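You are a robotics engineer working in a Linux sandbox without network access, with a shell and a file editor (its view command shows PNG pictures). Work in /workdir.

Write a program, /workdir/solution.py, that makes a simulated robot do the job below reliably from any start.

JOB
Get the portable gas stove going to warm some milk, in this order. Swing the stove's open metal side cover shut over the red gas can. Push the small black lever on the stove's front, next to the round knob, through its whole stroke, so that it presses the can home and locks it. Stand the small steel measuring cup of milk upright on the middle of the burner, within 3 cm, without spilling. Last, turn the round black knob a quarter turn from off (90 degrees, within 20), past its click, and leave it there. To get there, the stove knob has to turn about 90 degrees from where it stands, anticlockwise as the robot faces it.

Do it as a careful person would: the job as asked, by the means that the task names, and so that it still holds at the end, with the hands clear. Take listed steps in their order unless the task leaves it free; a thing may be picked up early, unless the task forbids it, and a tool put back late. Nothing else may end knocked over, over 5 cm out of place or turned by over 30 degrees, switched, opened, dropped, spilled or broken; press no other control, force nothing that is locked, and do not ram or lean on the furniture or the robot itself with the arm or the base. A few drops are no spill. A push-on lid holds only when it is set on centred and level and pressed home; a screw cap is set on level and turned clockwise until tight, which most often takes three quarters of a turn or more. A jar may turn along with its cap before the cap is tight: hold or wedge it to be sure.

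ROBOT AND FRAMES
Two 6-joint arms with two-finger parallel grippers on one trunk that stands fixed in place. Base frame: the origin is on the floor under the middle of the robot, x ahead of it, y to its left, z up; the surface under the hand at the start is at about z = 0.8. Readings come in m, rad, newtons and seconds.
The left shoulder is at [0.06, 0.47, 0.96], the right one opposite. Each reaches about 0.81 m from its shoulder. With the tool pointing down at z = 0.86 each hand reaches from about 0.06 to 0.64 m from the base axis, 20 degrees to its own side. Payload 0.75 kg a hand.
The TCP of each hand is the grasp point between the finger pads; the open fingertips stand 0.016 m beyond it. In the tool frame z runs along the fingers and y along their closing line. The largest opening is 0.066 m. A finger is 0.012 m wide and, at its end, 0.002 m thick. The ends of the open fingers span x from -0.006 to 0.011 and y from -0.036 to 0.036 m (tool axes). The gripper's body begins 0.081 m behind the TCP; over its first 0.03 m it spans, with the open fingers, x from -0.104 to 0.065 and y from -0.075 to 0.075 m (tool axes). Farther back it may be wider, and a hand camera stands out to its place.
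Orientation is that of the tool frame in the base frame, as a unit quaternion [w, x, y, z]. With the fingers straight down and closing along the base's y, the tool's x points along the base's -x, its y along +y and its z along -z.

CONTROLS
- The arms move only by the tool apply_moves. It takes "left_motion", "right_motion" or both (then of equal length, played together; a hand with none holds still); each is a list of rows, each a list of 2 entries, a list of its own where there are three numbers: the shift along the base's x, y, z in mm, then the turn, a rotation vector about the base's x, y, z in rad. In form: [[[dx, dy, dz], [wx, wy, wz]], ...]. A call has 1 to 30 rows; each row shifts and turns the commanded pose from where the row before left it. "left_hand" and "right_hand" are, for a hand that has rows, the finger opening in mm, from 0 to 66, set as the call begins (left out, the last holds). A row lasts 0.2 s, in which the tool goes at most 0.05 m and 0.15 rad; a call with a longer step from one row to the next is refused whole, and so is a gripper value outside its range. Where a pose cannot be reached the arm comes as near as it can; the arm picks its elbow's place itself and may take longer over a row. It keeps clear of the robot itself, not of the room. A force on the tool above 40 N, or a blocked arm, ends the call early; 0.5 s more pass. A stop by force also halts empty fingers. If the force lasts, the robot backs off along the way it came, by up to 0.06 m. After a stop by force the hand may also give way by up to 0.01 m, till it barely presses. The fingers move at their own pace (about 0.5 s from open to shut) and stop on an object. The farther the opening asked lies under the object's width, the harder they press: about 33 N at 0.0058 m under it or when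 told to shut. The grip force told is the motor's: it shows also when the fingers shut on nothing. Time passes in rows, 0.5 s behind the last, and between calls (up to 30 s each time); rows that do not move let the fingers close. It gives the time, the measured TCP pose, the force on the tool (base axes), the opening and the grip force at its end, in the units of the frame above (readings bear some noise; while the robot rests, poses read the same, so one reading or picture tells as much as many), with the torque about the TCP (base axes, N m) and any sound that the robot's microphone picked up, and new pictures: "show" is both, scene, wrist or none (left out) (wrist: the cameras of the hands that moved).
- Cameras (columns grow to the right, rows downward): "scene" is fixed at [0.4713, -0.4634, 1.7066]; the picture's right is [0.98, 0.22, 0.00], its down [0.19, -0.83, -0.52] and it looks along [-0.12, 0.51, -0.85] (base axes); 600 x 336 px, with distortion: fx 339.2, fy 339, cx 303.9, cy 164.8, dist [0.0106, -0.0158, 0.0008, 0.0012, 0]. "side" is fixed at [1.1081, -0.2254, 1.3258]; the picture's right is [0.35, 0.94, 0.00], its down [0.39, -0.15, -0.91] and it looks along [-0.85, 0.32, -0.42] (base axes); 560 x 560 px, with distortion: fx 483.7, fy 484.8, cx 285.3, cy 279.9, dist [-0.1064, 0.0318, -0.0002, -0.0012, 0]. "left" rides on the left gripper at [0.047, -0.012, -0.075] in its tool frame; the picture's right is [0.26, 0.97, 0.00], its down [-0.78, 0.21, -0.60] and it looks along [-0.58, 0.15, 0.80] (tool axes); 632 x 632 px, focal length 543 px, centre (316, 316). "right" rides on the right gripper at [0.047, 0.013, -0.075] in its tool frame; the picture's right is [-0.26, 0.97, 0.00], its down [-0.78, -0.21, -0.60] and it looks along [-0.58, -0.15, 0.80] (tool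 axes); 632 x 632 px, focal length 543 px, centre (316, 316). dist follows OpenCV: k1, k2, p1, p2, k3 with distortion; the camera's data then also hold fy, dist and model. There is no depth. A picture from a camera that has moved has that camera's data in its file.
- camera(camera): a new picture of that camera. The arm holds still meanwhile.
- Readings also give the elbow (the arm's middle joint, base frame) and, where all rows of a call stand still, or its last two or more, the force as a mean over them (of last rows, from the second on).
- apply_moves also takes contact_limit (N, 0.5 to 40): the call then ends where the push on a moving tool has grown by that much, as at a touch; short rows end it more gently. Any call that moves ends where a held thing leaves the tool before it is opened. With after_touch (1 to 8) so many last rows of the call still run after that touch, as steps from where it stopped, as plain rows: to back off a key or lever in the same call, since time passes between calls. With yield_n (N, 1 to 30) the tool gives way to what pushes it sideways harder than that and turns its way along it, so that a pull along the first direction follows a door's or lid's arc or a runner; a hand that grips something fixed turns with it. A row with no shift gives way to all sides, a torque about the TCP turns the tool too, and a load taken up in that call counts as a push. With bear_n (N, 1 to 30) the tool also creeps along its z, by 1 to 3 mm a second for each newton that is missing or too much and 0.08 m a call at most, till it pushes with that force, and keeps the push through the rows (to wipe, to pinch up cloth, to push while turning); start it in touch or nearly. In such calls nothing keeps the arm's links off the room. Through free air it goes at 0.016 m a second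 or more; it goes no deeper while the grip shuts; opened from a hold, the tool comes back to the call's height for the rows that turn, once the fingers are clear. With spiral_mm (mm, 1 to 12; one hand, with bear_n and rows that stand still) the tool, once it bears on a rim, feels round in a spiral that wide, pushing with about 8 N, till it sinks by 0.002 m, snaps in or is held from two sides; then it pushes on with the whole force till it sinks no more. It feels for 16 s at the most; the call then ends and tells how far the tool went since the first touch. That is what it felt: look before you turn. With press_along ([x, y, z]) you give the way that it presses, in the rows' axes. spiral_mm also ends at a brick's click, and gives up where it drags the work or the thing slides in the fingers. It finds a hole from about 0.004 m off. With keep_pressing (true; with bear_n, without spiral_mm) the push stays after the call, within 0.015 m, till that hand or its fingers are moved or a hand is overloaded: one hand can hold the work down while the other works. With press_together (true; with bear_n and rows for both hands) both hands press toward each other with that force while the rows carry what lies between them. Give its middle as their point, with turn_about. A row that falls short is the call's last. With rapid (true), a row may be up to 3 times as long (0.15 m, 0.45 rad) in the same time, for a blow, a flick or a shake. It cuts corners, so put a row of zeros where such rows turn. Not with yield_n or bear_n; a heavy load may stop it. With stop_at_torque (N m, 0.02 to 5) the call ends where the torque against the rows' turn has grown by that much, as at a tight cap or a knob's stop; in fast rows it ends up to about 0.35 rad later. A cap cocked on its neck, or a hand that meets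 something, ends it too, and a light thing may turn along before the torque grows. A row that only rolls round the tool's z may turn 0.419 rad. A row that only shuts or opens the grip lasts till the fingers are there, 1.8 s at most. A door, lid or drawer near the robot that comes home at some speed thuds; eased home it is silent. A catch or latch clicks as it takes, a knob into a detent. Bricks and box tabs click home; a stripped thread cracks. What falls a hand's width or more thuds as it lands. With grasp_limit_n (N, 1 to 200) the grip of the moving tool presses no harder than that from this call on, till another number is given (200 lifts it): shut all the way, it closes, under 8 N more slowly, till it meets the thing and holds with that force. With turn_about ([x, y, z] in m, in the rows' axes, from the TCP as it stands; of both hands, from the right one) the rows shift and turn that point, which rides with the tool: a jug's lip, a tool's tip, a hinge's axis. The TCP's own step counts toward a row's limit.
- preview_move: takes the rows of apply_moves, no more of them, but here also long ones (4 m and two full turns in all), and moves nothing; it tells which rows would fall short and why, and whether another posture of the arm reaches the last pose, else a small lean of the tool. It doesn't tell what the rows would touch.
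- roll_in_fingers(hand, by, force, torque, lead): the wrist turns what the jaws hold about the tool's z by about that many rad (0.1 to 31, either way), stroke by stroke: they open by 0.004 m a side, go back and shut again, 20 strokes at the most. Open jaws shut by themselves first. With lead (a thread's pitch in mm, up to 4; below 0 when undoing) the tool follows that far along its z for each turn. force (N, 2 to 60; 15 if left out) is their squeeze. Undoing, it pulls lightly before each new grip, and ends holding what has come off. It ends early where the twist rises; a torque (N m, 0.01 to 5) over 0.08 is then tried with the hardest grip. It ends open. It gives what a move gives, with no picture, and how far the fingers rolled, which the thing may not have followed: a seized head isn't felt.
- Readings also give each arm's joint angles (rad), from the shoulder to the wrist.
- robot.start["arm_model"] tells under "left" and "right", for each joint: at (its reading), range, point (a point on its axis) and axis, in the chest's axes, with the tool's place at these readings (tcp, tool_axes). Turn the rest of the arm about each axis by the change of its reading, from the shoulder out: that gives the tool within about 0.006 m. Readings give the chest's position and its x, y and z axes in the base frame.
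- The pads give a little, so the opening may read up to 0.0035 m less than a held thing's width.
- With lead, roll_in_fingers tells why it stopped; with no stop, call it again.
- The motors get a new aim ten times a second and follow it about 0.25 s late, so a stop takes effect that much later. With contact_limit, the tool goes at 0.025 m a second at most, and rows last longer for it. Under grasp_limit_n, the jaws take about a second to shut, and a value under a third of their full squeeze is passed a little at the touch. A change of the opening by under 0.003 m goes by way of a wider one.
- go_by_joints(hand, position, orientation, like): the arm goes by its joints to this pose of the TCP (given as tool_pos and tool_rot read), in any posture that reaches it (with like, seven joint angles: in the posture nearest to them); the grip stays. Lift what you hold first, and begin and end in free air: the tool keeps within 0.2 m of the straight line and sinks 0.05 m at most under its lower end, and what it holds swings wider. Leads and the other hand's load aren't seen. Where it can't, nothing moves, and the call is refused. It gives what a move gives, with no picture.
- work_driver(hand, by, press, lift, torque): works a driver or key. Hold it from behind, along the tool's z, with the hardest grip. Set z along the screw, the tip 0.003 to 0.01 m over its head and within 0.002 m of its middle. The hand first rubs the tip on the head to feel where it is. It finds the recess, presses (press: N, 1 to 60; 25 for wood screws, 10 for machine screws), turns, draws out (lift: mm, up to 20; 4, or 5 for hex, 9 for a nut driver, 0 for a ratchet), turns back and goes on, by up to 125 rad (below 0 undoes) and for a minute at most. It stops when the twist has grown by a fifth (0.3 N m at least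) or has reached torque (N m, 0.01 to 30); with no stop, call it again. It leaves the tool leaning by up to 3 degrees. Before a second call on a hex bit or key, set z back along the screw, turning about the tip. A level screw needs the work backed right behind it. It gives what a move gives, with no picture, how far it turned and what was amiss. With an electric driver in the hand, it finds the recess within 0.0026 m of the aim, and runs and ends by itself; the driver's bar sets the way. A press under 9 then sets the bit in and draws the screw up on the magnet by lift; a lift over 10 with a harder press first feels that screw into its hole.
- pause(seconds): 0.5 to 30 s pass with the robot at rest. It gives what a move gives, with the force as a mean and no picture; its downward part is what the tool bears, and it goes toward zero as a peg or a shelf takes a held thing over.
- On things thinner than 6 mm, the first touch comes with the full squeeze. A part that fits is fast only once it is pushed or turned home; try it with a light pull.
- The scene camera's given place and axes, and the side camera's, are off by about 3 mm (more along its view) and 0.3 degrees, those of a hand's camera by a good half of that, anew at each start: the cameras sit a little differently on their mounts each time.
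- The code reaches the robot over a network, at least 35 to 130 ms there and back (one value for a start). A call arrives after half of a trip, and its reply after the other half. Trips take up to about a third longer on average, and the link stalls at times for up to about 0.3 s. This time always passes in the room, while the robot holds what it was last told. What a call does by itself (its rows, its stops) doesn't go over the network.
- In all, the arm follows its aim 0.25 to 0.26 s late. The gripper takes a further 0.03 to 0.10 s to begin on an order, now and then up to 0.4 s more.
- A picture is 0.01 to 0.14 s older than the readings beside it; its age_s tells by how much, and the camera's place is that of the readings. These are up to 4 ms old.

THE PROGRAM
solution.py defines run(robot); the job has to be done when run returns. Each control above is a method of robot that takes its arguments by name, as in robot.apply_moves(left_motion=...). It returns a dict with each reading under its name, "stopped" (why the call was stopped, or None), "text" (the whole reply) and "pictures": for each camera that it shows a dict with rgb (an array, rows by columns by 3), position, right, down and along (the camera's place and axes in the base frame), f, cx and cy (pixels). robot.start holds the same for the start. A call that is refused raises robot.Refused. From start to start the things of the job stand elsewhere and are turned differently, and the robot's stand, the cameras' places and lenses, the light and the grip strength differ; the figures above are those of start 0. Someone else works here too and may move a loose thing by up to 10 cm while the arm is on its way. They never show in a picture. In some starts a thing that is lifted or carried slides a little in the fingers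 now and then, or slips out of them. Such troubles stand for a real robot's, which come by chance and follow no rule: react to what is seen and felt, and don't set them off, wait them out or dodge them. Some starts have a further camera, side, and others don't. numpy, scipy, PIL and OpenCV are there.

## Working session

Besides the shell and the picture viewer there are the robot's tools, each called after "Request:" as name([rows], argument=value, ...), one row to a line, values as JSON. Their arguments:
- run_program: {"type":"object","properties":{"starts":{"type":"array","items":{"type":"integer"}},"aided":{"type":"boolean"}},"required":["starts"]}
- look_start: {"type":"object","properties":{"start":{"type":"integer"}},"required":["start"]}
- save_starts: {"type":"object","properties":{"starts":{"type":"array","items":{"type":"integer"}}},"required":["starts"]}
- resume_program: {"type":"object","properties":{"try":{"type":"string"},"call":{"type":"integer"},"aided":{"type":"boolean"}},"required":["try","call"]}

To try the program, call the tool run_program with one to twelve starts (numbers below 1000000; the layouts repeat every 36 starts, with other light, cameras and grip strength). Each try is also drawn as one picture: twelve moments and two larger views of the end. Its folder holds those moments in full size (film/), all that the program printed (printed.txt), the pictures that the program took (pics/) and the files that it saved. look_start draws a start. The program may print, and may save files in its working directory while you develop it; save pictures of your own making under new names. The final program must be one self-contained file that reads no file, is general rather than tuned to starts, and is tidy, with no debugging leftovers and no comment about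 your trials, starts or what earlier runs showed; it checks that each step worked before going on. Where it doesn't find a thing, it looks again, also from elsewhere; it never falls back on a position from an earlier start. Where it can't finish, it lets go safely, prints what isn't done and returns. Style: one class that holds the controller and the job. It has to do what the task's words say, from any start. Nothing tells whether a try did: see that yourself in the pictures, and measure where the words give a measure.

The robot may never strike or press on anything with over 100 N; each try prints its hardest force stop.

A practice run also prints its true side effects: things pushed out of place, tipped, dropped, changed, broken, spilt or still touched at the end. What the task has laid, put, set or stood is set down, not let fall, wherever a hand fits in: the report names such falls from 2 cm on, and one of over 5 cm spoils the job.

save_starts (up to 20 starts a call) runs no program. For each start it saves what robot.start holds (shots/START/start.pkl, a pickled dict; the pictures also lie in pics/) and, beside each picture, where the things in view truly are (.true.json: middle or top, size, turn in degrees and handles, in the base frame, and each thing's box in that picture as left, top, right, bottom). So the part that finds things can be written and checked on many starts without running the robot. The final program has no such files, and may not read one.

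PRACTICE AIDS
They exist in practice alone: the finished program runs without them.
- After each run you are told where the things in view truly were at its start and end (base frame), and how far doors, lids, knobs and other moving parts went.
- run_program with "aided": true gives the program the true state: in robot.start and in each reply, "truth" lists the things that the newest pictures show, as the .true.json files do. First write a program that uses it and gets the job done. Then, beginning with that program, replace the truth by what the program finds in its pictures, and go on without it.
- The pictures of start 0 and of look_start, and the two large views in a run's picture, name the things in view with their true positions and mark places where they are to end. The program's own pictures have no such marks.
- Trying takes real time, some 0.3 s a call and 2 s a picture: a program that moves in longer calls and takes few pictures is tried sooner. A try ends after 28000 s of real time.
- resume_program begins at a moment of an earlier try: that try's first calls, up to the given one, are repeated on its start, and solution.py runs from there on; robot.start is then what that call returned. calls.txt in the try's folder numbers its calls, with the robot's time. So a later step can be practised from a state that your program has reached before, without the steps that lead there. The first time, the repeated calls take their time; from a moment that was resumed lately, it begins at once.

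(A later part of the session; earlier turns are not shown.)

```bash
cd /workdir && cat job.py
```

```text
# ---------------------------------------------------------------- the job

TABLE_SPAN = {"stove": ((0.31, 0.78), (0.03, 0.5)), "cup": ((0.2, 0.68), (-0.48, 0.48))}
YAW_SPAN = {"stove": (-30, 31), "cup": (-180, 180)}
GOOD_SCORE = {"stove": 0.38, "cup": 0.6}
HANDLE_WIDTHS = (-9, 22)
NUDGE = doubt_of([3, 3, 0], [0, 0, 1])                  # how far a grasp may push a loose thing

# Where the left hand looks from, in the stove's frame.
STOVE_OVERVIEW = leaning((-170, 0, 290), -15, -5)
FRONT_VIEW = leaning((-175, -75, 110), 0, 20)
BURNER_VIEW = leaning((-90, 60, 240), -25, -5)


class StoveJob:
    """Drives the arms, keeps track of where they and the things truly are, and does the job.

    A step that goes wrong raises RuntimeError; the hands then let go and the step is tried afresh.
    """

    def __init__(self, robot):
        self.robot = robot
        self.reading = robot.start
        self.clicks = 0
        self.chains = {hand: chain_of(robot.start, hand) for hand in HANDS}
        self.lead = {hand: np.zeros(6) for hand in HANDS}
        self.sag = {hand: np.zeros(6) for hand in HANDS}
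        self.places = {}
        self.grip = None
        self.cover_open, self.lever_down, self.cup_on_stove = True, False, False
        self.knob_turned = 0.0

        # A Kalman filter's state, six numbers each: the things' poses and, for each arm, the steady
        # errors of its joint readings, their passing play, and the error of its camera's mount.
        names = ["stove", "cup", *product(HANDS, ("offset", "play", "mount"))]
        self.block = {name: slice(6 * index, 6 * index + 6) for index, name in enumerate(names)}
        self.state, self.spread = np.zeros(6 * len(names)), np.zeros((6 * len(names),) * 2)
        for hand in HANDS:
            self.forget((hand, "offset"), np.radians([2.5, 1.5, 1.5, 4, 3, 4]))
            self.forget((hand, "mount"), doubt_of([1.7] * 3, [0.2] * 3))

    # ------------------------------------------------------------ what is known

    def forget(self, name, doubt):
        block = self.block[name]
        self.state[block] = self.spread[block] = self.spread[:, block] = 0
        self.loosen(name, doubt)

    def loosen(self, name, doubt):
        self.spread[self.block[name], self.block[name]] += np.diag(np.square(doubt))

    def angles(self, hand):
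        return np.array(self.reading[hand + "_joint angles"])[JOINTS]

    def width(self, hand):
        return self.reading[hand + "_gripper_width"] / MM

    def read_pose(self, hand):
        w, x, y, z = self.reading[hand + "_tool_rot"]
        return shift(self.reading[hand + "_tool_pos"]) @ spin(Rotation.from_quat([x, y, z, w]).as_rotvec())

    def joint_errors(self, hand):
        return self.state[self.block[hand, "offset"]] + self.state[self.block[hand, "play"]]

    def tool(self, hand):
        """Where the tool truly is."""
        chain, angles = self.chains[hand], self.angles(hand)
        error = arm_pose(chain, angles + self.joint_errors(hand))[0] @ np.linalg.inv(arm_pose(chain, angles)[0])
        return error @ self.read_pose(hand)

    def mount(self, hand, view):
        """The pose of the hand's camera on its tool."""
        return nudged(np.linalg.inv(self.read_pose(hand)) @ view["pose"], self.state[self.block[hand, "mount"]])

    def place(self, thing):
        if thing not in self.places:
            self.search(thing)
        return nudged(self.places[thing], self.state[self.block[thing]])

    def camera_at(self, thing, hand, view):
        return np.linalg.inv(self.place(thing)) @ self.tool(hand) @ self.mount(hand, view)

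    def learn(self, thing, hand, view, fit):
        """Correct the thing's place and the arm's errors by a fitted picture."""
        expected, before = self.camera_at(thing, hand, view), self.state
        slope = np.zeros((6, len(before)))
        for index, unit in enumerate(np.eye(len(before))):
            self.state = before + 1e-5 * unit
            slope[:, index] = step_between(expected, self.camera_at(thing, hand, view)) / 1e-5
        self.state = before
        noise = 6 * fit.spread + np.diag(doubt_of([0.4] * 3, [0.1] * 3) ** 2)
        surprise = step_between(expected, fit.camera)
        if surprise @ np.linalg.solve(slope @ self.spread @ slope.T + noise, surprise) > 20:
            self.loosen(thing, doubt_of([50, 50, 0], [0, 0, 20]))
        gain = self.spread @ slope.T @ np.linalg.inv(slope @ self.spread @ slope.T + noise)
        for _ in range(3):
            surprise = step_between(self.camera_at(thing, hand, view), fit.camera)
            self.state = before + gain @ (surprise + slope @ (self.state - before))
        kept = np.eye(len(before)) - gain @ slope
        self.spread = kept @ self.spread @ kept.T + gain @ noise @ gain.T

    # ------------------------------------------------------------ looking

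    def edges_of(self, thing, **changed):
        if thing == "cup":
            return cup_edges
        build = dict(cover_open=self.cover_open, lever_down=self.lever_down, with_cup=self.cup_on_stove)
        return partial(stove_edges, stove_parts(**{**build, **changed}))

    def snap(self, hand, outline=FREE_WHEN_OPEN):
        self.send(hand, [np.zeros(6)], show="wrist")
        return prepared(self.reading["pictures"][hand], hand, outline)

    def spot(self, thing, view, xs, ys):
        """Search a picture for the thing, and take its place from there if it shows."""
        found = found_on_table(view, self.edges_of(thing), xs, ys, YAW_SPAN[thing])
        if not found or found[0][0] < GOOD_SCORE[thing] - (0 if view["close"] else 0.05):
            return False
        self.places[thing] = found[0][1]
        self.forget(thing, doubt_of([30, 30, 1.5], [0.1, 0.1, 6]) if view["close"]
                    else doubt_of([7, 7, 1.5], [0.1, 0.1, 1.5]))
        return True

    def spot_from_hand(self, thing, hand, view, xs, ys):
        return self.spot(thing, dict(view, pose=self.tool(hand) @ self.mount(hand, view)), xs, ys)

    def search(self, thing):
        """Find the thing anywhere on the table: with the fixed cameras, else with those on the hands."""
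        for hand in HANDS:
            self.park(hand)
        for name in ("scene", "side"):
            if name in self.robot.start["pictures"]:
                view = prepared(self.robot.camera(camera=name)["pictures"][name], name)
                if self.spot(thing, view, *TABLE_SPAN[thing]):
                    return
        for hand, y, yaw in (("left", 280, -15), ("right", -120, 40), ("right", -330, 40), ("left", 100, -30)):
            self.travel(hand, leaning((330, y, TABLE_Z / MM + 280), yaw))
            seen = self.spot_from_hand(thing, hand, self.snap(hand), *TABLE_SPAN[thing])
            self.park(hand)
            if seen:
                return
        raise RuntimeError(f"the {thing} is nowhere to be seen")

    def look(self, thing, hand, view=None):
        """Fit the thing in a picture of the hand's camera; gives the picture and the camera in the thing's frame."""
        if view is None:
            view = self.snap(hand)
            self.forget((hand, "play"), np.radians([0.15, 0.2, 0.25, 0.3, 0.3, 0.3]))
        fit = fitted_from_hand(view, self.edges_of(thing), self.camera_at(thing, hand, view), sway=9)
        if fit.score < GOOD_SCORE[thing]:
            x, y = self.place(thing)[:2, 3]
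            if self.spot_from_hand(thing, hand, view, (x - 0.16, x + 0.15), (y - 0.16, y + 0.15)):
                fit = fitted_from_hand(view, self.edges_of(thing), self.camera_at(thing, hand, view), sway=6)
        if fit.score < GOOD_SCORE[thing]:
            del self.places[thing]
            raise RuntimeError(f"the {thing} is not where it was")
        self.learn(thing, hand, view, fit)
        return view, fit.camera

    def look_from(self, thing, hand, pose):
        """Look at the thing from a pose given in its frame, following it if it has been moved."""
        for _ in range(3):
            self.travel(hand, self.place(thing) @ pose)
            seen = self.look(thing, hand)
            if gap(self.tool(hand), self.place(thing) @ pose) < 0.025:
                return seen
        raise RuntimeError(f"the {hand} hand does not get to the {thing}")

    # ------------------------------------------------------------ moving

    def send(self, hand, steps, **options):
        rows = [[(step[:3] / MM).tolist(), step[3:].tolist()] for step in steps]
        for first in range(0, len(rows), 30):
            self.reading = self.robot.apply_moves(**{hand + "_motion": rows[first:first + 30]}, **options)
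            self.clicks += any("heard" in line and "click" in line for line in self.reading["text"].splitlines())
            if self.reading["stopped"]:
                self.lead[hand], self.sag[hand] = np.zeros((2, 6))
                raise RuntimeError(f"the {hand} hand was stopped: {self.reading['stopped']}")

    def fingers(self, hand, opening):
        self.send(hand, [np.zeros(6)], **{hand + "_hand": opening})

    def follow(self, hand, path, touching=False):
        """Lead the tool along true poses, with each joint's command ahead by its stiction.

        In free air, what a joint lags beyond that is sag, which the next move makes up for.
        While touching it is strain, which the next move takes back.
        """
        chain, errors, angles = self.chains[hand], self.joint_errors(hand), self.angles(hand)
        lead, sag = self.lead[hand], self.sag[hand]
        aims = [arm_pose(chain, angles + lead + sag)[0]]
        for pose in path:
            target = arm_angles(chain, pose, angles + errors) - errors
            lead = np.clip(lead.clip(-STICTION, STICTION) + 8 * (target - angles), -STICTION, STICTION)
            angles = target
            aims += line_between(aims[-1], arm_pose(chain, angles + lead + sag)[0], 0.048)
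        self.send(hand, [step_between(*pair) for pair in zip(aims, aims[1:])])
        lead = angles + lead - self.angles(hand)
        self.lead[hand] = lead if touching else lead.clip(-STICTION, STICTION)
        self.sag[hand] = np.clip(sag + lead - self.lead[hand], -0.04, 0.04)

    def move(self, hand, goal, pace=0.03, within=0.01):
        """Go straight to a pose, and close in on it till the tool is within that distance."""
        for _ in range(5):
            self.follow(hand, line_between(self.tool(hand), goal, pace))
            if gap(self.tool(hand), goal) < within:
                return
        if gap(self.tool(hand), goal) > 3 * within + 0.003:
            raise RuntimeError(f"the {hand} hand does not get where it should")

    def ease_off(self, hand):
        self.follow(hand, [self.tool(hand)])

    def travel(self, hand, goal):
        """Go to a pose; unless it is near, pass over the things on the table."""
        start = self.tool(hand)
        if np.linalg.norm(goal[:2, 3] - start[:2, 3]) > 0.08:
            clear = TABLE_Z + (0.22 if self.cover_open else 0.15)
            up, over = (shift(0, 0, max(0, clear - pose[2, 3])) @ pose for pose in (start, goal))
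            self.follow(hand, line_between(start, up, 0.03) + line_between(up, over, 0.04))
        self.move(hand, goal, within=0.006)

    def park(self, hand):
        goal = leaning((260, 400 if hand == "left" else -400, TABLE_Z / MM + 270))
        if gap(self.tool(hand), goal) > 0.03:
            self.travel(hand, goal)

    def reaches(self, hand, pose):
        """Whether the arm gets to this pose with its joints well within their ranges and its wrist bent."""
        chain = self.chains[hand]
        if np.linalg.norm(carried(pose, [0, 0, -WRIST_BEHIND_TOOL]) - chain["point"][1]) > WRIST_REACH:
            return False
        angles = arm_angles(chain, pose, chain["at"])
        room = np.abs(chain["range"] - angles[:, None]).min()
        return gap(arm_pose(chain, angles)[0], pose) < MM and room > 0.12 and angles[4] > 0.35

    def close_on(self, hand, name, least, most):
        self.fingers(hand, 0)
        if not least < self.width(hand) < most:
            raise RuntimeError(f"the fingers missed the {name}")

    def let_go(self):
        """Set down what is held, open the hands and lift them off the work."""
        if self.grip:
            hand, cup = self.grip["hand"], self.tool(self.grip["hand"]) @ self.grip["cup"]
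            if self.width(hand) > HANDLE_WIDTHS[0]:
                with suppress(RuntimeError):
                    self.carry(hand, self.grip["from"], watch=False)
            self.grip = None
            self.places.pop("cup", None)
        for hand in HANDS:
            if self.tool(hand)[2, 3] < TABLE_Z + 0.2:
                with suppress(RuntimeError):
                    self.ease_off(hand)
                    self.fingers(hand, min(self.width(hand) + 16, WIDE))
                with suppress(RuntimeError):
                    self.move(hand, shift(0, 0, 0.04) @ self.tool(hand) @ shift(0, 0, -0.04), pace=0.015)
            self.fingers(hand, WIDE)

    # ------------------------------------------------------------ cover and lever

    def seems(self, view, camera, feature):
        """Whether the picture suits the stove better with this feature than without."""
        yes, no = (evidence(view, self.edges_of("stove", **{feature: value}), camera) for value in (True, False))
        return yes > no

    def shut_cover(self):
        """Push the cover over from behind with shut fingers; it drops into its catch."""
        self.cover_open = self.seems(*self.look_from("stove", "left", STOVE_OVERVIEW), "cover_open")
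        if not self.cover_open:
            return
        above, behind, past = (leaning(spot, -30, 20) for spot in ((-50, 30, 220), (-50, 30, 160), (-50, -90, 160)))
        self.look_from("stove", "left", shift(-0.06, 0, 0) @ above)
        self.fingers("left", 0)
        for pose, pace in ((above, 0.03), (behind, 0.02), (past, 0.012), (shift(0, 0, 0.05) @ past, 0.03)):
            self.move("left", self.place("stove") @ pose, pace)
        self.fingers("left", WIDE)
        self.cover_open = False
        self.cover_open = self.seems(*self.look_from("stove", "left", STOVE_OVERVIEW), "cover_open")
        if self.cover_open:
            raise RuntimeError("the cover is still open")

    def lock_can(self):
        """Pinch the lever and push it down till it clicks or stands at the end of its stroke."""
        self.lever_down = self.seems(*self.look_from("stove", "left", FRONT_VIEW), "lever_down")
        if self.lever_down:
            return
        grip = leaning((-122, -33.8, 59), lean=25)
        self.look_from("stove", "left", grip @ shift(0, 0, -0.06))
        self.fingers("left", 34)
        self.move("left", self.place("stove") @ grip @ shift(0, 0, -0.025), pace=0.015, within=0.003)
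        self.move("left", self.place("stove") @ grip, pace=0.008, within=0.0015)
        self.loosen("stove", NUDGE)
        self.close_on("left", "lever", 9, 20)
        top, clicks = self.tool("left"), self.clicks
        self.follow("left", line_between(top, shift(0, 0, -LEVER_STROKE - 3 * MM) @ top, 0.004), touching=True)
        for beyond in np.array([7, 10, 13, 16]) * MM:
            before = self.tool("left")
            self.follow("left", [shift(0, 0, -LEVER_STROKE - beyond) @ top], touching=True)
            if self.clicks > clicks and before[2, 3] - self.tool("left")[2, 3] < 1.2 * MM:
                break
        self.ease_off("left")
        self.fingers("left", 32)
        self.move("left", self.place("stove") @ grip @ shift(0, 0, -0.06), pace=0.015)
        self.fingers("left", WIDE)
        self.lever_down = True
        self.lever_down = self.seems(*self.look_from("stove", "left", FRONT_VIEW), "lever_down")
        if not self.lever_down:
            raise RuntimeError("the lever has not stayed down")

    # ------------------------------------------------------------ cup

    def grip_for(self, hand, cup, goal):
        """A pinch on the cup's wall, in the cup's frame, with which the hand reaches both poses, or None."""
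        shoulder = self.chains[hand]["point"][1]
        ahead = sum(-carried(np.linalg.inv(pose), shoulder) for pose in (cup, goal))
        yaw = np.degrees(np.arctan2(ahead[1], ahead[0]))
        for lean in (0, 10, 20):
            grip = turn("z", yaw) @ leaning((0, np.copysign(37.3, yaw), 46), 0, lean)
            if all(self.reaches(hand, shift(0, 0, rise) @ pose @ grip) for pose in (cup, goal) for rise in (0, 0.05)):
                return grip
        return None

    def plan_carry(self):
        """The hand, its grip and the cup's goal: the burner, else a spot from where the left hand can go on."""
        stove, cup = self.place("stove"), self.place("cup")
        burner = stove @ shift(BURNER) @ turn("z", yaw_of(cup) - yaw_of(stove))
        grip = self.grip_for("left", cup, burner)
        if grip is not None:
            return "left", grip, burner
        for x, y in product((0.41, 0.38), (0, -0.04, -0.08)):
            between = standing(x, y, yaw_of(cup))
            if self.room_to_stove(between) > 0.09 and self.grip_for("left", between, burner) is not None:
                grip = self.grip_for("right", cup, between)
                if grip is not None:
                    return "right", grip, between
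        raise RuntimeError("the cup is out of reach")

    def room_to_stove(self, pose):
        x, y, _ = carried(np.linalg.inv(self.place("stove")), pose[:3, 3])
        return np.hypot(max(abs(x) - 0.135, 0), max(abs(y) - 0.145, 0))

    def pick_cup(self, hand, grip):
        self.look_from("cup", hand, shift(-grip[0, 3], -grip[1, 3], 0.05) @ grip @ shift(0.035, 0, 0))
        self.fingers(hand, 24)
        self.move(hand, self.place("cup") @ shift(0, 0, 0.035) @ grip, pace=0.015, within=0.002)
        self.move(hand, self.place("cup") @ grip, pace=0.008, within=0.0015)
        cup = self.place("cup")
        self.loosen("cup", NUDGE)
        self.close_on(hand, "cup", -4, 7)
        self.grip = {"hand": hand, "from": cup, "cup": np.linalg.inv(self.tool(hand)) @ cup}
        self.watch_grip(hand)

    def watch_grip(self, hand):
        """See how the cup sits in the fingers."""
        view = self.snap(hand, FREE_WHEN_HOLDING)
        if self.width(hand) < HANDLE_WIDTHS[0]:
            raise RuntimeError("the cup has slipped out of the fingers")

    def carry(self, hand, goal, watch=True):
        """Lift the held cup, bring it over the goal upright and lower it there."""
        start = self.tool(hand) @ self.grip["cup"]
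        way = [standing(*pose[:2, 3], yaw_of(pose)) for pose in (start, *line_between(start, goal, 0.005))]
        near = [index for index, pose in enumerate(way) if self.room_to_stove(pose) < 0.06]
        low, high = shift(0, 0, 0.025), shift(0, 0, 0.122)
        corners = [low @ way[0], low @ way[-1]]
        if near:
            corners = [low @ way[0], low @ way[near[0]]][:2 * (near[0] > 0)] + [high @ way[near[0]], high @ way[-1]]
        legs = [*((corner, 0.015, 0.006) for corner in corners),
                (shift(0, 0, 0.01) @ goal, 0.008, 0.002),
                (shift(0, 0, -0.001) @ goal, 0.003, 0.002)]
        for cup, pace, within in legs:
            self.move(hand, cup @ np.linalg.inv(self.grip["cup"]), pace, within)
            if watch:
                self.watch_grip(hand)

    def release_cup(self, hand):
        cup = self.tool(hand) @ self.grip["cup"]
        self.cup_on_stove = self.room_to_stove(cup) == 0
        self.places["cup"] = standing(*cup[:2, 3], yaw_of(cup), TABLE_Z + BURNER[2] * self.cup_on_stove)
        self.forget("cup", doubt_of([8, 8, 4], [5, 5, 8]) if self.cup_on_stove else doubt_of([8, 8, 1], [0.1, 0.1, 8]))
        self.fingers(hand, 24)
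        self.grip = None
        self.move(hand, shift(0, 0, 0.05) @ self.tool(hand), pace=0.012)
        self.fingers(hand, WIDE)

    def stand_cup(self):
        """Bring the cup to the burner, handing it over by way of the table where need be."""
        for _ in range(4):
            hand, grip, _ = self.plan_carry()
            self.park("left" if hand == "right" else "right")
            self.look_from("cup", hand, shift(-grip[0, 3], -grip[1, 3], 0.11) @ grip @ shift(0.08, 0, 0))
            chosen, grip, goal = self.plan_carry()
            if chosen != hand:
                continue
            self.pick_cup(hand, grip)
            self.carry(hand, goal)
            self.release_cup(hand)
            if self.cup_on_stove and self.cup_stands_well():
                return
        raise RuntimeError("the cup does not stand on the middle of the burner")

    def cup_stands_well(self):
        view, _ = self.look_from("stove", "left", BURNER_VIEW)
        self.look("cup", "left", view)
        cup = np.linalg.inv(self.place("stove") @ shift(BURNER)) @ self.place("cup")
        return np.linalg.norm(cup[:2, 3]) < 0.014 and tilt_of(cup) < 6

    # ------------------------------------------------------------ knob

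    def turn_knob(self):
        """Turn the knob in short strokes till its pointer stands at a quarter turn."""
        grip = about(KNOB_FACE, turn("x", 26)) @ leaning((-130, -101, 42), lean=35)
        for _ in range(6):
            self.read_knob([grip @ shift(0, 0, -0.055), FRONT_VIEW])
            missing = 90 - self.knob_turned
            if abs(missing) < 8:
                return
            self.knob_stroke(grip, max(-10, missing / np.ceil(abs(missing) / 36)))
        raise RuntimeError("the knob does not stay at a quarter turn")

    def read_knob(self, poses):
        """Check the angle that the hand felt against the pointer; where they differ, a second view decides."""
        angles = [self.knob_turned]
        for pose in poses:
            angle = pointer_angle(*self.look_from("stove", "left", pose))
            if angle is not None:
                angles.append(angle)
                if abs(angle - self.knob_turned) < 8:
                    break
        self.knob_turned = np.median(angles) if len(angles) > 2 else angles[-1]

    def knob_stroke(self, grip, degrees):
        self.fingers("left", 58)
        self.move("left", self.place("stove") @ grip @ shift(0, 0, -0.03), pace=0.015, within=0.003)
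        self.move("left", self.place("stove") @ grip, pace=0.008, within=0.0015)
        self.loosen("stove", NUDGE)
        self.close_on("left", "knob", 31, 46)
        stove, start = self.place("stove"), self.tool("left")
        axis, middle = -stove[:3, 0], carried(stove, KNOB_FACE)
        self.follow("left", [about(middle, spin(axis * angle)) @ start
                             for angle in np.radians(np.linspace(0, degrees, 11)[1:])], touching=True)
        self.knob_turned += np.degrees(step_between(start, self.tool("left"))[3:] @ axis)
        self.ease_off("left")
        self.fingers("left", 58)
        self.move("left", self.tool("left") @ shift(0, 0, -0.055), pace=0.015)
        self.fingers("left", WIDE)

    # ------------------------------------------------------------ the whole

    def persist(self, step):
        for _ in range(5):
            try:
                step()
                return True
            except (RuntimeError, self.robot.Refused) as trouble:
                print("Setback:", trouble)
                self.let_go()
        return False

    def run(self):
        steps = {"shut the cover": self.shut_cover, "lock the gas can": self.lock_can,
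                 "stand the cup on the burner": self.stand_cup, "turn the knob": self.turn_knob}
        undone = list(steps)
        while undone and self.persist(steps[undone[0]]):
            undone.pop(0)
        for hand in HANDS:
            with suppress(RuntimeError):
                self.park(hand)
        print("Not done: " + ", ".join(undone) if undone else "Done: the stove is on, with the cup on its burner.")


def run(robot):
    StoveJob(robot).run()
```

```bash
cd /workdir && cat vision.py
```

```text
"""Light the portable gas stove: shut its cover, lock the can, stand the cup on the burner, turn the knob.

The arms' readings are too coarse for such small parts, so the stove and the cup are found by
fitting their outlines to the pictures, and every reach is corrected by what the hand's camera sees.
Poses are 4 x 4 matrices and lengths are in metres; shapes are written in millimetres.
"""
from collections import namedtuple
from contextlib import suppress
from functools import lru_cache, partial
from itertools import product

import cv2
import numpy as np
from scipy.ndimage import map_coordinates
from scipy.spatial import ConvexHull
from scipy.spatial.transform import Rotation

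MM = 0.001
TABLE_Z = 0.8

HANDS = ("left", "right")
JOINTS = [0, 1, 3, 4, 5, 6]
STICTION = np.array([2.5, 19, 5, 3, 3.5, 3]) / 1000     # how far each joint trails its command, rad
WRIST_BEHIND_TOOL = 0.2
WRIST_REACH = 0.585
WIDE = 66                                               # finger openings are in millimetres

# Stove frame: origin on the table under its middle, x from its front to its back, y to the left.
KNOB_FACE = np.array([-135.2, -101.0, 40.0]) * MM
LEVER = np.array([-116.7, -33.8, 54.0]) * MM
LEVER_STROKE = 24 * MM
BURNER = np.array([9.0, 41.0, 85.0]) * MM
HINGE = np.array([0.0, -49.6, 69.5]) * MM
CAN = np.array([15.0, -103.0, 44.0]) * MM

# Cup frame: origin under the middle of its bowl, x along its handle.
RIM_RADIUS = 39 * MM
RIM_Z = 51.5 * MM
HANDLE_Z = 50.5 * MM
MILK_Z = 27 * MM
HANDLE_GRIP = np.array([64.0, 0.0, 49.0]) * MM

# What the left hand's fingers leave free of its camera's picture; the right hand's is mirrored.
FREE_WHEN_OPEN = [(0, 0), (632, 0), (632, 280), (490, 212), (452, 272), (522, 632), (0, 632), (0, 490),
                  (165, 205), (165, 122), (0, 128)]
FREE_WHEN_HOLDING = [(0, 0), (632, 0), (632, 200), (400, 200), (345, 340), (355, 632), (170, 632), (190, 500),
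                     (245, 340), (265, 170), (0, 170)]

BLACK, GREY, LIGHT, RED, VAGUE = range(5)
BRIGHTER, REDDER, EITHER = range(3)

# The share of a thing's edges found in their place, the camera's pose in its frame, and that pose's covariance.
Fit = namedtuple("Fit", "score camera spread")


# ---------------------------------------------------------------- geometry

def shift(*offset):
    pose = np.eye(4)
    pose[:3, 3] = np.ravel(offset)
    return pose


def spin(rotvec):
    pose = np.eye(4)
    pose[:3, :3] = Rotation.from_rotvec(rotvec).as_matrix()
    return pose


def turn(axis, degrees):
    return spin(np.eye(3)["xyz".index(axis)] * np.radians(degrees))


def about(point, rotation):
    return shift(point) @ rotation @ shift(-np.asarray(point))


def rotvec_of(pose):
    return Rotation.from_matrix(pose[:3, :3]).as_rotvec()


def nudged(pose, step):
    """The pose shifted by step[:3] and turned on the spot by step[3:], both in the outer axes."""
    return shift(step[:3]) @ about(pose[:3, 3], spin(step[3:])) @ pose


def step_between(start, end):
    return np.r_[end[:3, 3] - start[:3, 3], rotvec_of(end @ np.linalg.inv(start))]


def carried(pose, points):
    return np.asarray(points) @ pose[:3, :3].T + pose[:3, 3]


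def yaw_of(pose):
    return np.degrees(np.arctan2(pose[1, 0], pose[0, 0]))


def tilt_of(pose):
    return np.degrees(np.arccos(np.clip(pose[2, 2], -1, 1)))


def standing(x, y, yaw, z=TABLE_Z):
    return shift(x, y, z) @ turn("z", yaw)


def wrapped(degrees):
    return (degrees + 180) % 360 - 180


def circle(radius, z, count=32):
    angle = np.linspace(0, 2 * np.pi, count, endpoint=False)
    return np.c_[radius * np.cos(angle), radius * np.sin(angle), np.full(count, z)]


# ---------------------------------------------------------------- shapes of the stove and the cup

def box(xs, ys, zs):
    return np.array([(x, y, z) for x in xs for y in ys for z in zs]) * MM


def prism(xs, section):
    """A (y, z) section drawn out along x."""
    return np.array([(x, y, z) for x in xs for y, z in section]) * MM


def lathe(axis_point, profile, count=32):
    """A body of revolution about a line along x, from (x, radius) pairs."""
    rings = np.vstack([circle(radius * MM, x * MM, count) for x, radius in profile])
    return rings[:, [2, 0, 1]] + axis_point * [0, 1, 1]


@lru_cache(maxsize=None)
def stove_parts(cover_open, lever_down, with_cup):
    """The stove as convex parts: (tone, corners, face planes)."""
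    lever = LEVER - [0, 0, LEVER_STROKE * lever_down]
    bow = [(-107 + 0.0019 * (y - 45) ** 2, y) for y in np.linspace(-46, 138, 9)] + [(113, -46), (113, 138)]
    parts = [
        (LIGHT, np.array([(x, y, z) for x, y in bow for z in (8, 62)]) * MM),
        (BLACK, lathe(KNOB_FACE, [(-133.2, 17.3), (-108, 21.2)])),
        (BLACK, lathe(KNOB_FACE, [(-108, 33.2), (-104.1, 37.3), (-95.2, 39.3)])),
        (BLACK, prism((-100.5, -93), [(-70, 16.1), (-43.6, 19.3), (-43.6, 58.1), (-70, 60.5)])),
        (BLACK, lever + np.vstack([box((-9.5, 9.5), (-4.5, 4.5), (-4.5, 4.5)),
                                   box((-5.5, 5.5), (-6.7, 6.7), (-4.5, 4.5)),
                                   box((-5.5, 5.5), (-4.5, 4.5), (-6.6, 6.6))])),
        (BLACK, lever + box((0, 22), (-2.8, 2.8), (-2, 2))),
        (BLACK, prism((-108, -107.7), [(2.5, 22), (-0.7, 29), (5.7, 29)])),
        (BLACK, prism((-108, -107.7), [(2.5, 47.1), (-0.7, 40.1), (5.7, 40.1)])),
    ]
    over_burner = shift(BURNER * [1, 1, 0])
    support = [[(45.7, 92.1), (46, 88), (71.6, 85.6), (115.7, 87.9), (133.5, 96.8), (128.6, 98.9), (108, 97)],
               [(71.6, 85.6), (79.9, 63.1), (110.1, 64.7), (109.7, 86)],
               [(128.6, 98.9), (133.5, 96.8), (136.1, 102.3), (132.2, 104.1)]]
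    for azimuth in (43.8, 139.2, -136.3, -40.7):
        for piece in support:
            plate = np.array([(r, side, z) for r, z in piece for side in (-1.8, 1.8)]) * MM
            parts.append((BLACK, carried(over_burner @ turn("z", azimuth), plate)))
    parts.append((GREY, carried(over_burner, np.vstack([circle(78.4, 63.1), circle(63.2, 74.7)]) * MM)))
    parts.append((LIGHT, carried(over_burner, np.vstack([circle(62.3, 72, 24), circle(62.3, 75.5, 24)]) * MM)))
    ring = np.stack([circle(r, z, 24) for r in (62.5, 64.5) for z in (73.8, 85.2)], axis=1) * MM
    parts += [(BLACK, carried(over_burner, np.vstack([ring[i - 1], ring[i]]))) for i in range(len(ring))]
    shell = [(-52, 71), (-82, 81), (-103, 84), (-124, 78), (-137, 67), (-143, 48), (-141, 18)]
    if cover_open:
        swung = about(HINGE, turn("x", -108))
        for (y0, z0), (y1, z1) in zip(shell, shell[1:]):
            slat = prism((-93, 113), [(y0, z0), (y1, z1), (y0 + 1, z0 - 1)])
            parts.append((VAGUE, carried(swung, slat)))
        parts.append((VAGUE, box((-93, 113), (-140, -50), (8, 30))))
        parts.append((LIGHT, lathe(KNOB_FACE, [(-94, 42), (-88, 42)])))
        parts.append((RED, lathe(CAN, [(-62, 20), (-50, 32.5), (84, 32.5)])))
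    else:
        parts.append((LIGHT, prism((-93, 113), shell + [(-135, 8), (-52, 8)])))
        parts.append((BLACK, lathe(HINGE, [(-94.4, 2.3), (113.6, 2.3)], 12)))
        hole = np.vstack([circle(8.9, -0.1), circle(8.9, 0.1)]) * MM
        parts.append((BLACK, carried(shift(np.array([-55.7, -106.9, 84.3]) * MM) @ turn("x", 5.5), hole)))
    if with_cup:
        parts.append((VAGUE, BURNER + np.vstack([circle(48, 0), circle(48, 55)]) * MM))
    return [(tone, corners, np.unique(ConvexHull(corners).equations.round(7), axis=0)) for tone, corners in parts]


def first_parts_hit(parts, origin, rays):
    """For each ray, the index of the nearest part that it meets, or -1."""
    nearest, found = np.full(len(rays), np.inf), np.full(len(rays), -1)
    for index, (_, _, planes) in enumerate(parts):
        slope = rays @ planes[:, :3].T + 1e-12
        depth = -(planes[:, :3] @ origin + planes[:, 3]) / slope
        enter = np.where(slope < 0, depth, 0).max(axis=1)
        hit = (enter < np.where(slope > 0, depth, np.inf).min(axis=1)) & (enter < nearest)
        nearest[hit], found[hit] = enter[hit], index
    return found


def stove_edges(parts, view, camera, whole=False):
    """Points of the stove where the camera should see an edge, the way it rises there, and its kind."""
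    spacing, margin = view["spacing"], view["spacing"] / 3
    points, normals, owners = [], [], []
    for index, (_, corners, _) in enumerate(parts):
        pixels = project(view, camera, corners)
        hull = cv2.convexHull(pixels.astype(np.float32), returnPoints=False).ravel()
        sides = pixels[np.roll(hull, -1)] - pixels[hull]
        lengths = np.linalg.norm(sides, axis=1) + 1e-9
        ends = np.cumsum(lengths)
        along = np.arange(spacing / 2, min(ends[-1], 5000), spacing)
        side = np.searchsorted(ends, along)
        rest = ((ends[side] - along) / lengths[side])[:, None]
        points.append(rest * corners[hull][side] + (1 - rest) * corners[np.roll(hull, -1)][side])
        normals.append(sides[side][:, ::-1] * [1, -1] / lengths[side, None])
        owners.append(np.full(len(side), index))
    points, normals, owners = np.vstack(points), np.vstack(normals), np.concatenate(owners)
    shown = in_sight(view, project(view, camera, points)) | whole
    points, normals, owners = points[shown], normals[shown], owners[shown]
    rays = points - camera[:3, 3]
    aside = normals @ camera[:3, :2].T * (rays @ camera[:3, 2])[:, None] / view["f"]
    hit = first_parts_hit(parts, camera[:3, 3], np.vstack([rays + k * aside for k in (-0.3, -margin, 0.5, margin)]))
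    hit = hit.reshape(4, -1)
    inner, deeper, outer, farther = np.array([part[0] for part in parts] + [LIGHT])[hit]
    red = (inner == RED) | (outer == RED)
    keep = (hit[0] == owners) & (inner == deeper) & (outer == farther) & (inner != outer)
    keep &= red | (np.maximum(inner, outer) != VAGUE)
    rises = np.where(np.where(red, outer == RED, outer > inner), 1, -1)
    return points[keep], (normals * rises[:, None])[keep], np.where(red, REDDER, BRIGHTER)[keep]


def cup_edges(view, camera, whole=False):
    """Like stove_edges, for the cup's rim, the far shore of its milk and its handle."""
    eye = camera[:3, 3]
    pitch = min(view["spacing"] * np.linalg.norm(eye - [0, 0, RIM_Z]) / view["f"], 8 * MM)
    count = int(2 * np.pi * RIM_RADIUS / pitch)
    rim, milk = circle(RIM_RADIUS, RIM_Z, count), circle(36.5 * MM, MILK_Z, count // (2 if view["close"] else 1))
    at_rim = milk + (eye - milk) * ((RIM_Z - MILK_Z) / (eye[2] - MILK_Z))
    milk = milk[np.hypot(at_rim[:, 0], at_rim[:, 1]) < 0.85 * RIM_RADIUS]
    half = np.array([(45, 7.3), (72, 8), (97, 9), (112, 9.8), (119, 8.2), (123.3, 4.5), (124.7, 0)]) * MM
    line = np.vstack([half, half[-2::-1] * [1, -1]])
    ends = np.r_[0, np.cumsum(np.linalg.norm(np.diff(line, axis=0), axis=1))]
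    along = np.arange(pitch / 2, ends[-1], pitch)
    handle = np.c_[np.interp(along, ends, line[:, 0]), np.interp(along, ends, line[:, 1]), 0 * along + HANDLE_Z]
    points = np.vstack([milk, rim, handle])
    tangents = np.vstack([np.cross(points[:-len(handle)], [0, 0, 1]), np.gradient(handle, axis=0)])
    kinds = np.where(np.arange(len(points)) < len(milk), EITHER if view["close"] else BRIGHTER, EITHER)
    pixels = project(view, camera, points)
    run = project(view, camera, points + 1e-3 * tangents) - pixels
    normals = run[:, ::-1] * [-1, 1] / (np.linalg.norm(run, axis=1, keepdims=True) + 1e-12)
    shown = in_sight(view, pixels) | whole
    return points[shown], normals[shown], kinds[shown]


# ---------------------------------------------------------------- pictures

def prepared(picture, name, outline=FREE_WHEN_OPEN):
    """A picture with its camera's pose, its edge slopes and the pixels that the fingers leave free."""
    close = name in ("left", "right")
    view = dict(picture, close=close, spacing=6.0 if close else 2.5, maps={})
    axes = np.array([picture["right"], picture["down"], picture["along"]]).T
    view["pose"] = shift(picture["position"]) @ spin(Rotation.from_matrix(axes).as_rotvec())
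    rgb = cv2.GaussianBlur(picture["rgb"].astype(np.float32), (0, 0), 0.9 if close else 0.5)
    grey = rgb.mean(axis=2)
    red = (rgb[..., 0] - rgb[..., 1:].max(axis=2)).clip(0) / (rgb[..., 0] + 25)
    level = cv2.GaussianBlur(grey, (0, 0), 6) + 20
    slopes = [np.stack([cv2.Sobel(layer, -1, 1, 0), cv2.Sobel(layer, -1, 0, 1)]) / 8 for layer in (grey, red)]
    view.update(grey=grey, red=red, slopes=[slopes[0] / level, slopes[1], 2.5 * slopes[0] / level])
    view["free"] = np.ones(grey.shape, np.uint8)
    if close:
        free = cv2.fillPoly(0 * view["free"], [np.array(outline)], 1)
        view["free"] = free if name == "left" else free[:, ::-1].copy()
    return view


def pixels_of(view, seen):
    """Pixels of points that are given in the camera's own axes."""
    depth = np.maximum(seen[..., 2], 0.01)
    x, y = seen[..., 0] / depth, seen[..., 1] / depth
    if view.get("dist") is not None:
        k1, k2, p1, p2, k3 = view["dist"]
        r = np.minimum(x * x + y * y, 1.5)
        gain = 1 + r * (k1 + r * (k2 + r * k3))
        x, y = x * gain + 2 * p1 * x * y + p2 * (r + 2 * x * x), y * gain + p1 * (r + 2 * y * y) + 2 * p2 * x * y
    return np.stack([view["f"] * x + view["cx"], view.get("fy", view["f"]) * y + view["cy"]], axis=-1) - 0.5


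def project(view, camera, points):
    return pixels_of(view, (np.asarray(points) - camera[:3, 3]) @ camera[:3, :3])


def sampled(layer, pixels):
    return map_coordinates(layer, [pixels[..., 1], pixels[..., 0]], order=1, output=np.float32)


def in_sight(view, pixels):
    return sampled(view["free"], pixels) > 0.99


def edge_strength(along, across, either):
    """From 0 to 1, how much a slope looks like an edge that rises the expected way."""
    along = np.where(either, np.abs(along), along)
    clean = (along - 1.2 * np.abs(across)).clip(0) ** 2
    return clean / (clean + 0.03 ** 2)


def edge_map(view, kind, sector):
    """Where edges of this kind that rise toward this sixteenth of the compass lie nearby."""
    sector %= 8 if kind == EITHER else 16
    if (kind, sector) not in view["maps"]:
        c, s = np.float32([np.cos(sector * np.pi / 8), np.sin(sector * np.pi / 8)])
        gx, gy = view["slopes"][kind]
        strength = edge_strength(c * gx + s * gy, c * gy - s * gx, kind == EITHER)
        if view["close"]:
            strength = cv2.dilate(strength, np.ones((5, 5), np.uint8))
        near = cv2.GaussianBlur(strength, (0, 0), 2.5 if view["close"] else 0.7)
        clutter = cv2.blur(strength, (41, 41) if view["close"] else (15, 15))
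        view["maps"][kind, sector] = np.pad(((near - clutter) * view["free"])[1:-1, 1:-1], 1)
    return view["maps"][kind, sector]


def rough_scores(view, edges, cameras):
    """How well the edges suit the picture for each of many camera poses."""
    height, width = view["grey"].shape
    inverse = np.linalg.inv(cameras)[:, :3].astype(np.float32).reshape(-1, 4)
    edges = [column[::1 + len(column) // 200] for column in edges]
    scores = np.zeros(len(cameras))
    for point, normal, kind in zip(*edges):
        pixels = np.rint(pixels_of(view, (inverse @ np.float32([*point, 1])).reshape(-1, 3))).astype(int)
        layer = edge_map(view, kind, round(np.arctan2(normal[1], normal[0]) * 8 / np.pi))
        scores += layer[pixels[:, 1].clip(0, height - 1), pixels[:, 0].clip(0, width - 1)]
    return scores / max(len(edges[0]), 1)


def nearest_edges(view, pixels, normals, kinds, reach):
    """The offset along each normal to the best edge within reach, and that edge's strength."""
    offsets = np.arange(-reach, reach + 0.01, 0.5)
    probes = pixels[:, None] + offsets[:, None] * normals[:, None]
    along, across = np.zeros((2, *probes.shape[:2]))
    for kind in np.unique(kinds):
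        rows = kinds == kind
        gx, gy = (sampled(layer, probes[rows]) for layer in view["slopes"][kind])
        c, s = normals[rows, :1], normals[rows, 1:]
        along[rows], across[rows] = c * gx + s * gy, c * gy - s * gx
    either = (kinds == EITHER)[:, None]
    rise = np.where(either, np.abs(along), along)
    crest = np.pad((rise[:, 1:-1] >= rise[:, :-2]) & (rise[:, 1:-1] >= rise[:, 2:]), ((0, 0), (1, 1)))
    strength = edge_strength(along, across, either) * crest
    best = np.argmax(strength * np.abs(rise) ** 0.3 * np.exp(-(offsets / reach) ** 2), axis=1)
    return offsets[best], strength[np.arange(len(best)), best]


def fitted(view, edges_of, camera, guess, doubt, pivot, reaches):
    """Move the camera's pose, given in the thing's frame, till the thing's edges lie on the picture's.

    doubt tells how far the pose may stray from guess: three shifts, then three turns about pivot.
    """
    def posed(state):
        return shift(state[:3] * doubt[:3]) @ about(pivot, spin(state[3:] * doubt[3:])) @ guess

    change = camera @ np.linalg.inv(guess)
    state = np.r_[carried(change, pivot) - pivot, rotvec_of(change)] / doubt
    for reach in reaches:
        points, normals, kinds = edges_of(view, posed(state))
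        if len(points) < 30:
            return Fit(0.0, camera, np.diag(doubt ** 2))
        for _ in range(4):
            pixels = project(view, posed(state), points)
            offset, strength = nearest_edges(view, pixels, normals, kinds, reach)
            moved = [project(view, posed(state + 0.01 * unit), points) - pixels for unit in np.eye(6)]
            slope = np.einsum("kij,ij->ik", moved, normals) / 0.01
            step = np.zeros(6)
            for _ in range(4):
                weight = 0.3 * strength / (1 + ((offset - slope @ step) / (0.3 * reach)) ** 2) ** 2
                spread = np.linalg.inv(slope.T * weight @ slope + np.eye(6))
                step = spread @ (slope.T @ (weight * offset) - state)
            state = state + step
    miss = (offset - slope @ step) / (2.0 if view["close"] else 1.0)
    score = np.sum(strength * np.exp(-0.5 * miss ** 2)) / (len(miss) + 8)
    return Fit(score, posed(state), spread * np.outer(doubt, doubt))


def fitted_from_hand(view, edges_of, guess, sway, slack=0.015):
    """The hand camera's pose in a thing's frame, from a guess good to sway degrees and slack metres."""
    swings = np.radians(np.arange(-sway, sway + 0.01, 0.6))
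    rolls = np.radians(np.linspace(-1, 1, 7) * min(sway, 9))
    turns = np.array(np.meshgrid(swings, swings, rolls)).reshape(3, -1).T
    moves = np.tile(np.eye(4), (3, len(turns), 1, 1))
    moves[..., :3, :3] = Rotation.from_rotvec(turns).as_matrix()
    moves[..., 2, 3] = np.array([[-0.8], [0], [0.8]]) * slack
    cameras = guess @ moves.reshape(-1, 4, 4)
    scores = rough_scores(view, edges_of(view, guess), cameras)
    doubt = np.array([slack, slack, 0.01, 0.07, 0.07, 0.12])
    fits = []
    for _ in range(4):
        camera = cameras[np.argmax(scores)]
        scores[np.einsum("nij,ij->n", cameras[:, :3, :3], camera[:3, :3]) > 1 + 2 * np.cos(0.04)] = -np.inf
        fits.append(fitted(view, edges_of, camera, guess, doubt, guess[:3, 3], (12, 6, 3)))
    return max(fits, key=lambda fit: fit.score)


def found_on_table(view, edges_of, xs, ys, yaws):
    """The likeliest poses of a thing that stands within these spans, as (score, pose), best first."""
    tile = 0.16
    steps = np.arange(-tile / 2, tile / 2, 0.004)
    grid = np.array(np.meshgrid(steps, steps, np.radians([-6, -3, 0, 3, 6]))).reshape(3, -1).T
    peaks = []
    for x, y, yaw in product(np.arange(*xs, tile) + tile / 2, np.arange(*ys, tile) + tile / 2, np.arange(*yaws, 15)):
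        poses = np.tile(shift(x, y, TABLE_Z), (len(grid), 1, 1))
        poses[:, :2, 3] += grid[:, :2]
        shown = in_sight(view, project(view, view["pose"], poses[:, :3, 3] + [0, 0, RIM_Z]))
        if not shown.any():
            continue
        poses[:, :3, :3] = Rotation.from_rotvec((grid[:, 2:] + np.radians(yaw)) * [0, 0, 1]).as_matrix()
        poses = poses[shown]
        middle = standing(*poses[:, :2, 3].mean(axis=0), yaw)
        edges = edges_of(view, np.linalg.inv(middle) @ view["pose"], whole=True)
        scores = rough_scores(view, edges, np.linalg.inv(poses) @ view["pose"])
        peaks.append((scores.max(), poses[np.argmax(scores)]))
    found = []
    for _, pose in sorted(peaks, key=lambda peak: -peak[0])[:6 if view["close"] else 16]:
        guess = np.linalg.inv(pose) @ view["pose"]
        if view["close"]:
            fit = fitted_from_hand(view, edges_of, guess, sway=3, slack=0.025)
        else:
            doubt = np.array([0.01, 0.01, 0.003, 0.003, 0.003, 0.1])
            fit = fitted(view, edges_of, guess, guess, doubt, np.zeros(3), (3, 2))
        pose = view["pose"] @ np.linalg.inv(fit.camera)
        found.append((fit.score, standing(*pose[:2, 3], yaw_of(pose))))
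    return sorted(found, key=lambda entry: -entry[0])


def evidence(view, edges_of, camera):
    """How many more of the expected edges are there than are missing."""
    points, normals, kinds = edges_of(view, camera)
    _, strength = nearest_edges(view, project(view, camera, points), normals, kinds, 5)
    return np.sum(2 * strength - 1)


def pointer_angle(view, camera):
    """How far the white line on the knob's face is turned from off, in degrees, or None if it doesn't show."""
    play = np.arange(-2.5, 2.6, 0.5)
    angles, ys, zs = np.array(np.meshgrid(np.arange(-20, 190, 2), play, play)).reshape(3, -1)
    outward = np.c_[0 * angles, np.sin(np.radians(angles)), np.cos(np.radians(angles))][:, None]
    lines = KNOB_FACE + (np.c_[0 * ys, ys, zs][:, None] + outward * np.linspace(8.3, 14.7, 9)[:, None]) * MM
    aside = np.cross(outward, [1.3 * MM, 0, 0])
    left, middle, right = (sampled(view["grey"], project(view, camera, lines + k * aside)) for k in (-1, 0, 1))
    ridge = (middle - np.maximum(left, right)) / (np.maximum(left, right) + 15)
    scores = ridge.mean(axis=1) - ridge.std(axis=1)
    best = np.argmax(scores * (1 - 0.01 * (ys ** 2 + zs ** 2)))
    return angles[best] if scores[best] > 0.15 else None


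def fitted_in_fingers(view, guess):
    """The hand camera's pose in the frame of the held cup, which can only slide and swing between the pads."""
    slides = np.arange(-16, 16.1, 1) * MM
    xs, zs, swings = np.array(np.meshgrid(slides, slides, np.radians(np.arange(-24, 24.1, 1.5)))).reshape(3, -1)
    moves = np.tile(np.eye(4), (len(xs), 1, 1))
    moves[:, :3, :3] = Rotation.from_rotvec(np.outer(swings, [0, 1, 0])).as_matrix()
    moves[:, :3, 3] = HANDLE_GRIP + np.c_[xs, 0 * xs, zs]
    cameras = moves @ shift(-HANDLE_GRIP) @ guess
    scores = rough_scores(view, cup_edges(view, guess), cameras)
    doubt = doubt_of([6, 2, 6], [1, 8, 2])
    fits = [fitted(view, cup_edges, camera, guess, doubt, HANDLE_GRIP, (16, 8, 4))
            for camera in (guess, cameras[np.argmax(scores)])]
    return fits[1] if fits[1].score > fits[0].score + 0.05 else fits[0]


# ---------------------------------------------------------------- arms

def chain_of(start, hand):
    model, chest = start["arm_model"][hand], shift(start["chest position"])
    chest[:3, :3] = np.transpose(start["chest axes"])
    chain = {key: np.array(model[key], float)[JOINTS] for key in ("at", "range", "point", "axis")}
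    chain["point"], chain["axis"] = carried(chest, chain["point"]), chain["axis"] @ chest[:3, :3].T
    chain["tool"] = chest @ shift(model["tcp"]) @ spin(rotvec_of(np.transpose(model["tool_axes"])))
    return chain


def arm_pose(chain, angles):
    """The tool's pose at these joint angles, and how it moves with each of them."""
    pose, axes, points = np.eye(4), [], []
    for axis, point, angle in zip(chain["axis"], chain["point"], angles - chain["at"]):
        axes.append(pose[:3, :3] @ axis)
        points.append(carried(pose, point))
        pose = pose @ about(point, spin(axis * angle))
    pose = pose @ chain["tool"]
    return pose, np.c_[np.cross(axes, pose[:3, 3] - np.array(points)), axes].T


def arm_angles(chain, goal, angles):
    """The joint angles near the given ones that bring the tool nearest to the goal."""
    for _ in range(40):
        pose, slope = arm_pose(chain, angles)
        step = np.linalg.solve(slope.T @ slope + 1e-5 * np.eye(6), slope.T @ step_between(pose, goal))
        angles = np.clip(angles + step / max(1, np.abs(step).max() / 0.2), *chain["range"].T)
        if np.abs(step).max() < 1e-3:
            break
    return angles


def line_between(start, end, pace):
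    """Poses along the straight way, at most pace metres and 3 * pace radians apart."""
    step = step_between(start, end)
    count = max(1, int(np.ceil(max(np.linalg.norm(step[:3]), np.linalg.norm(step[3:]) / 3) / pace)))
    return [nudged(start, step * (index + 1) / count) for index in range(count)]


def gap(one, other):
    """The distance between two poses, a turn counting as its arc at 8 cm."""
    return np.linalg.norm(step_between(one, other) * [1, 1, 1, 0.08, 0.08, 0.08])


def leaning(position, yaw=0, lean=0):
    """The tool pointing down at a position given in millimetres, its fingers leaning ahead."""
    return shift(np.multiply(position, MM)) @ turn("z", yaw) @ turn("y", 180 - lean)


def doubt_of(shifts, turns):
    return np.r_[np.multiply(shifts, MM), np.radians(turns)]
```

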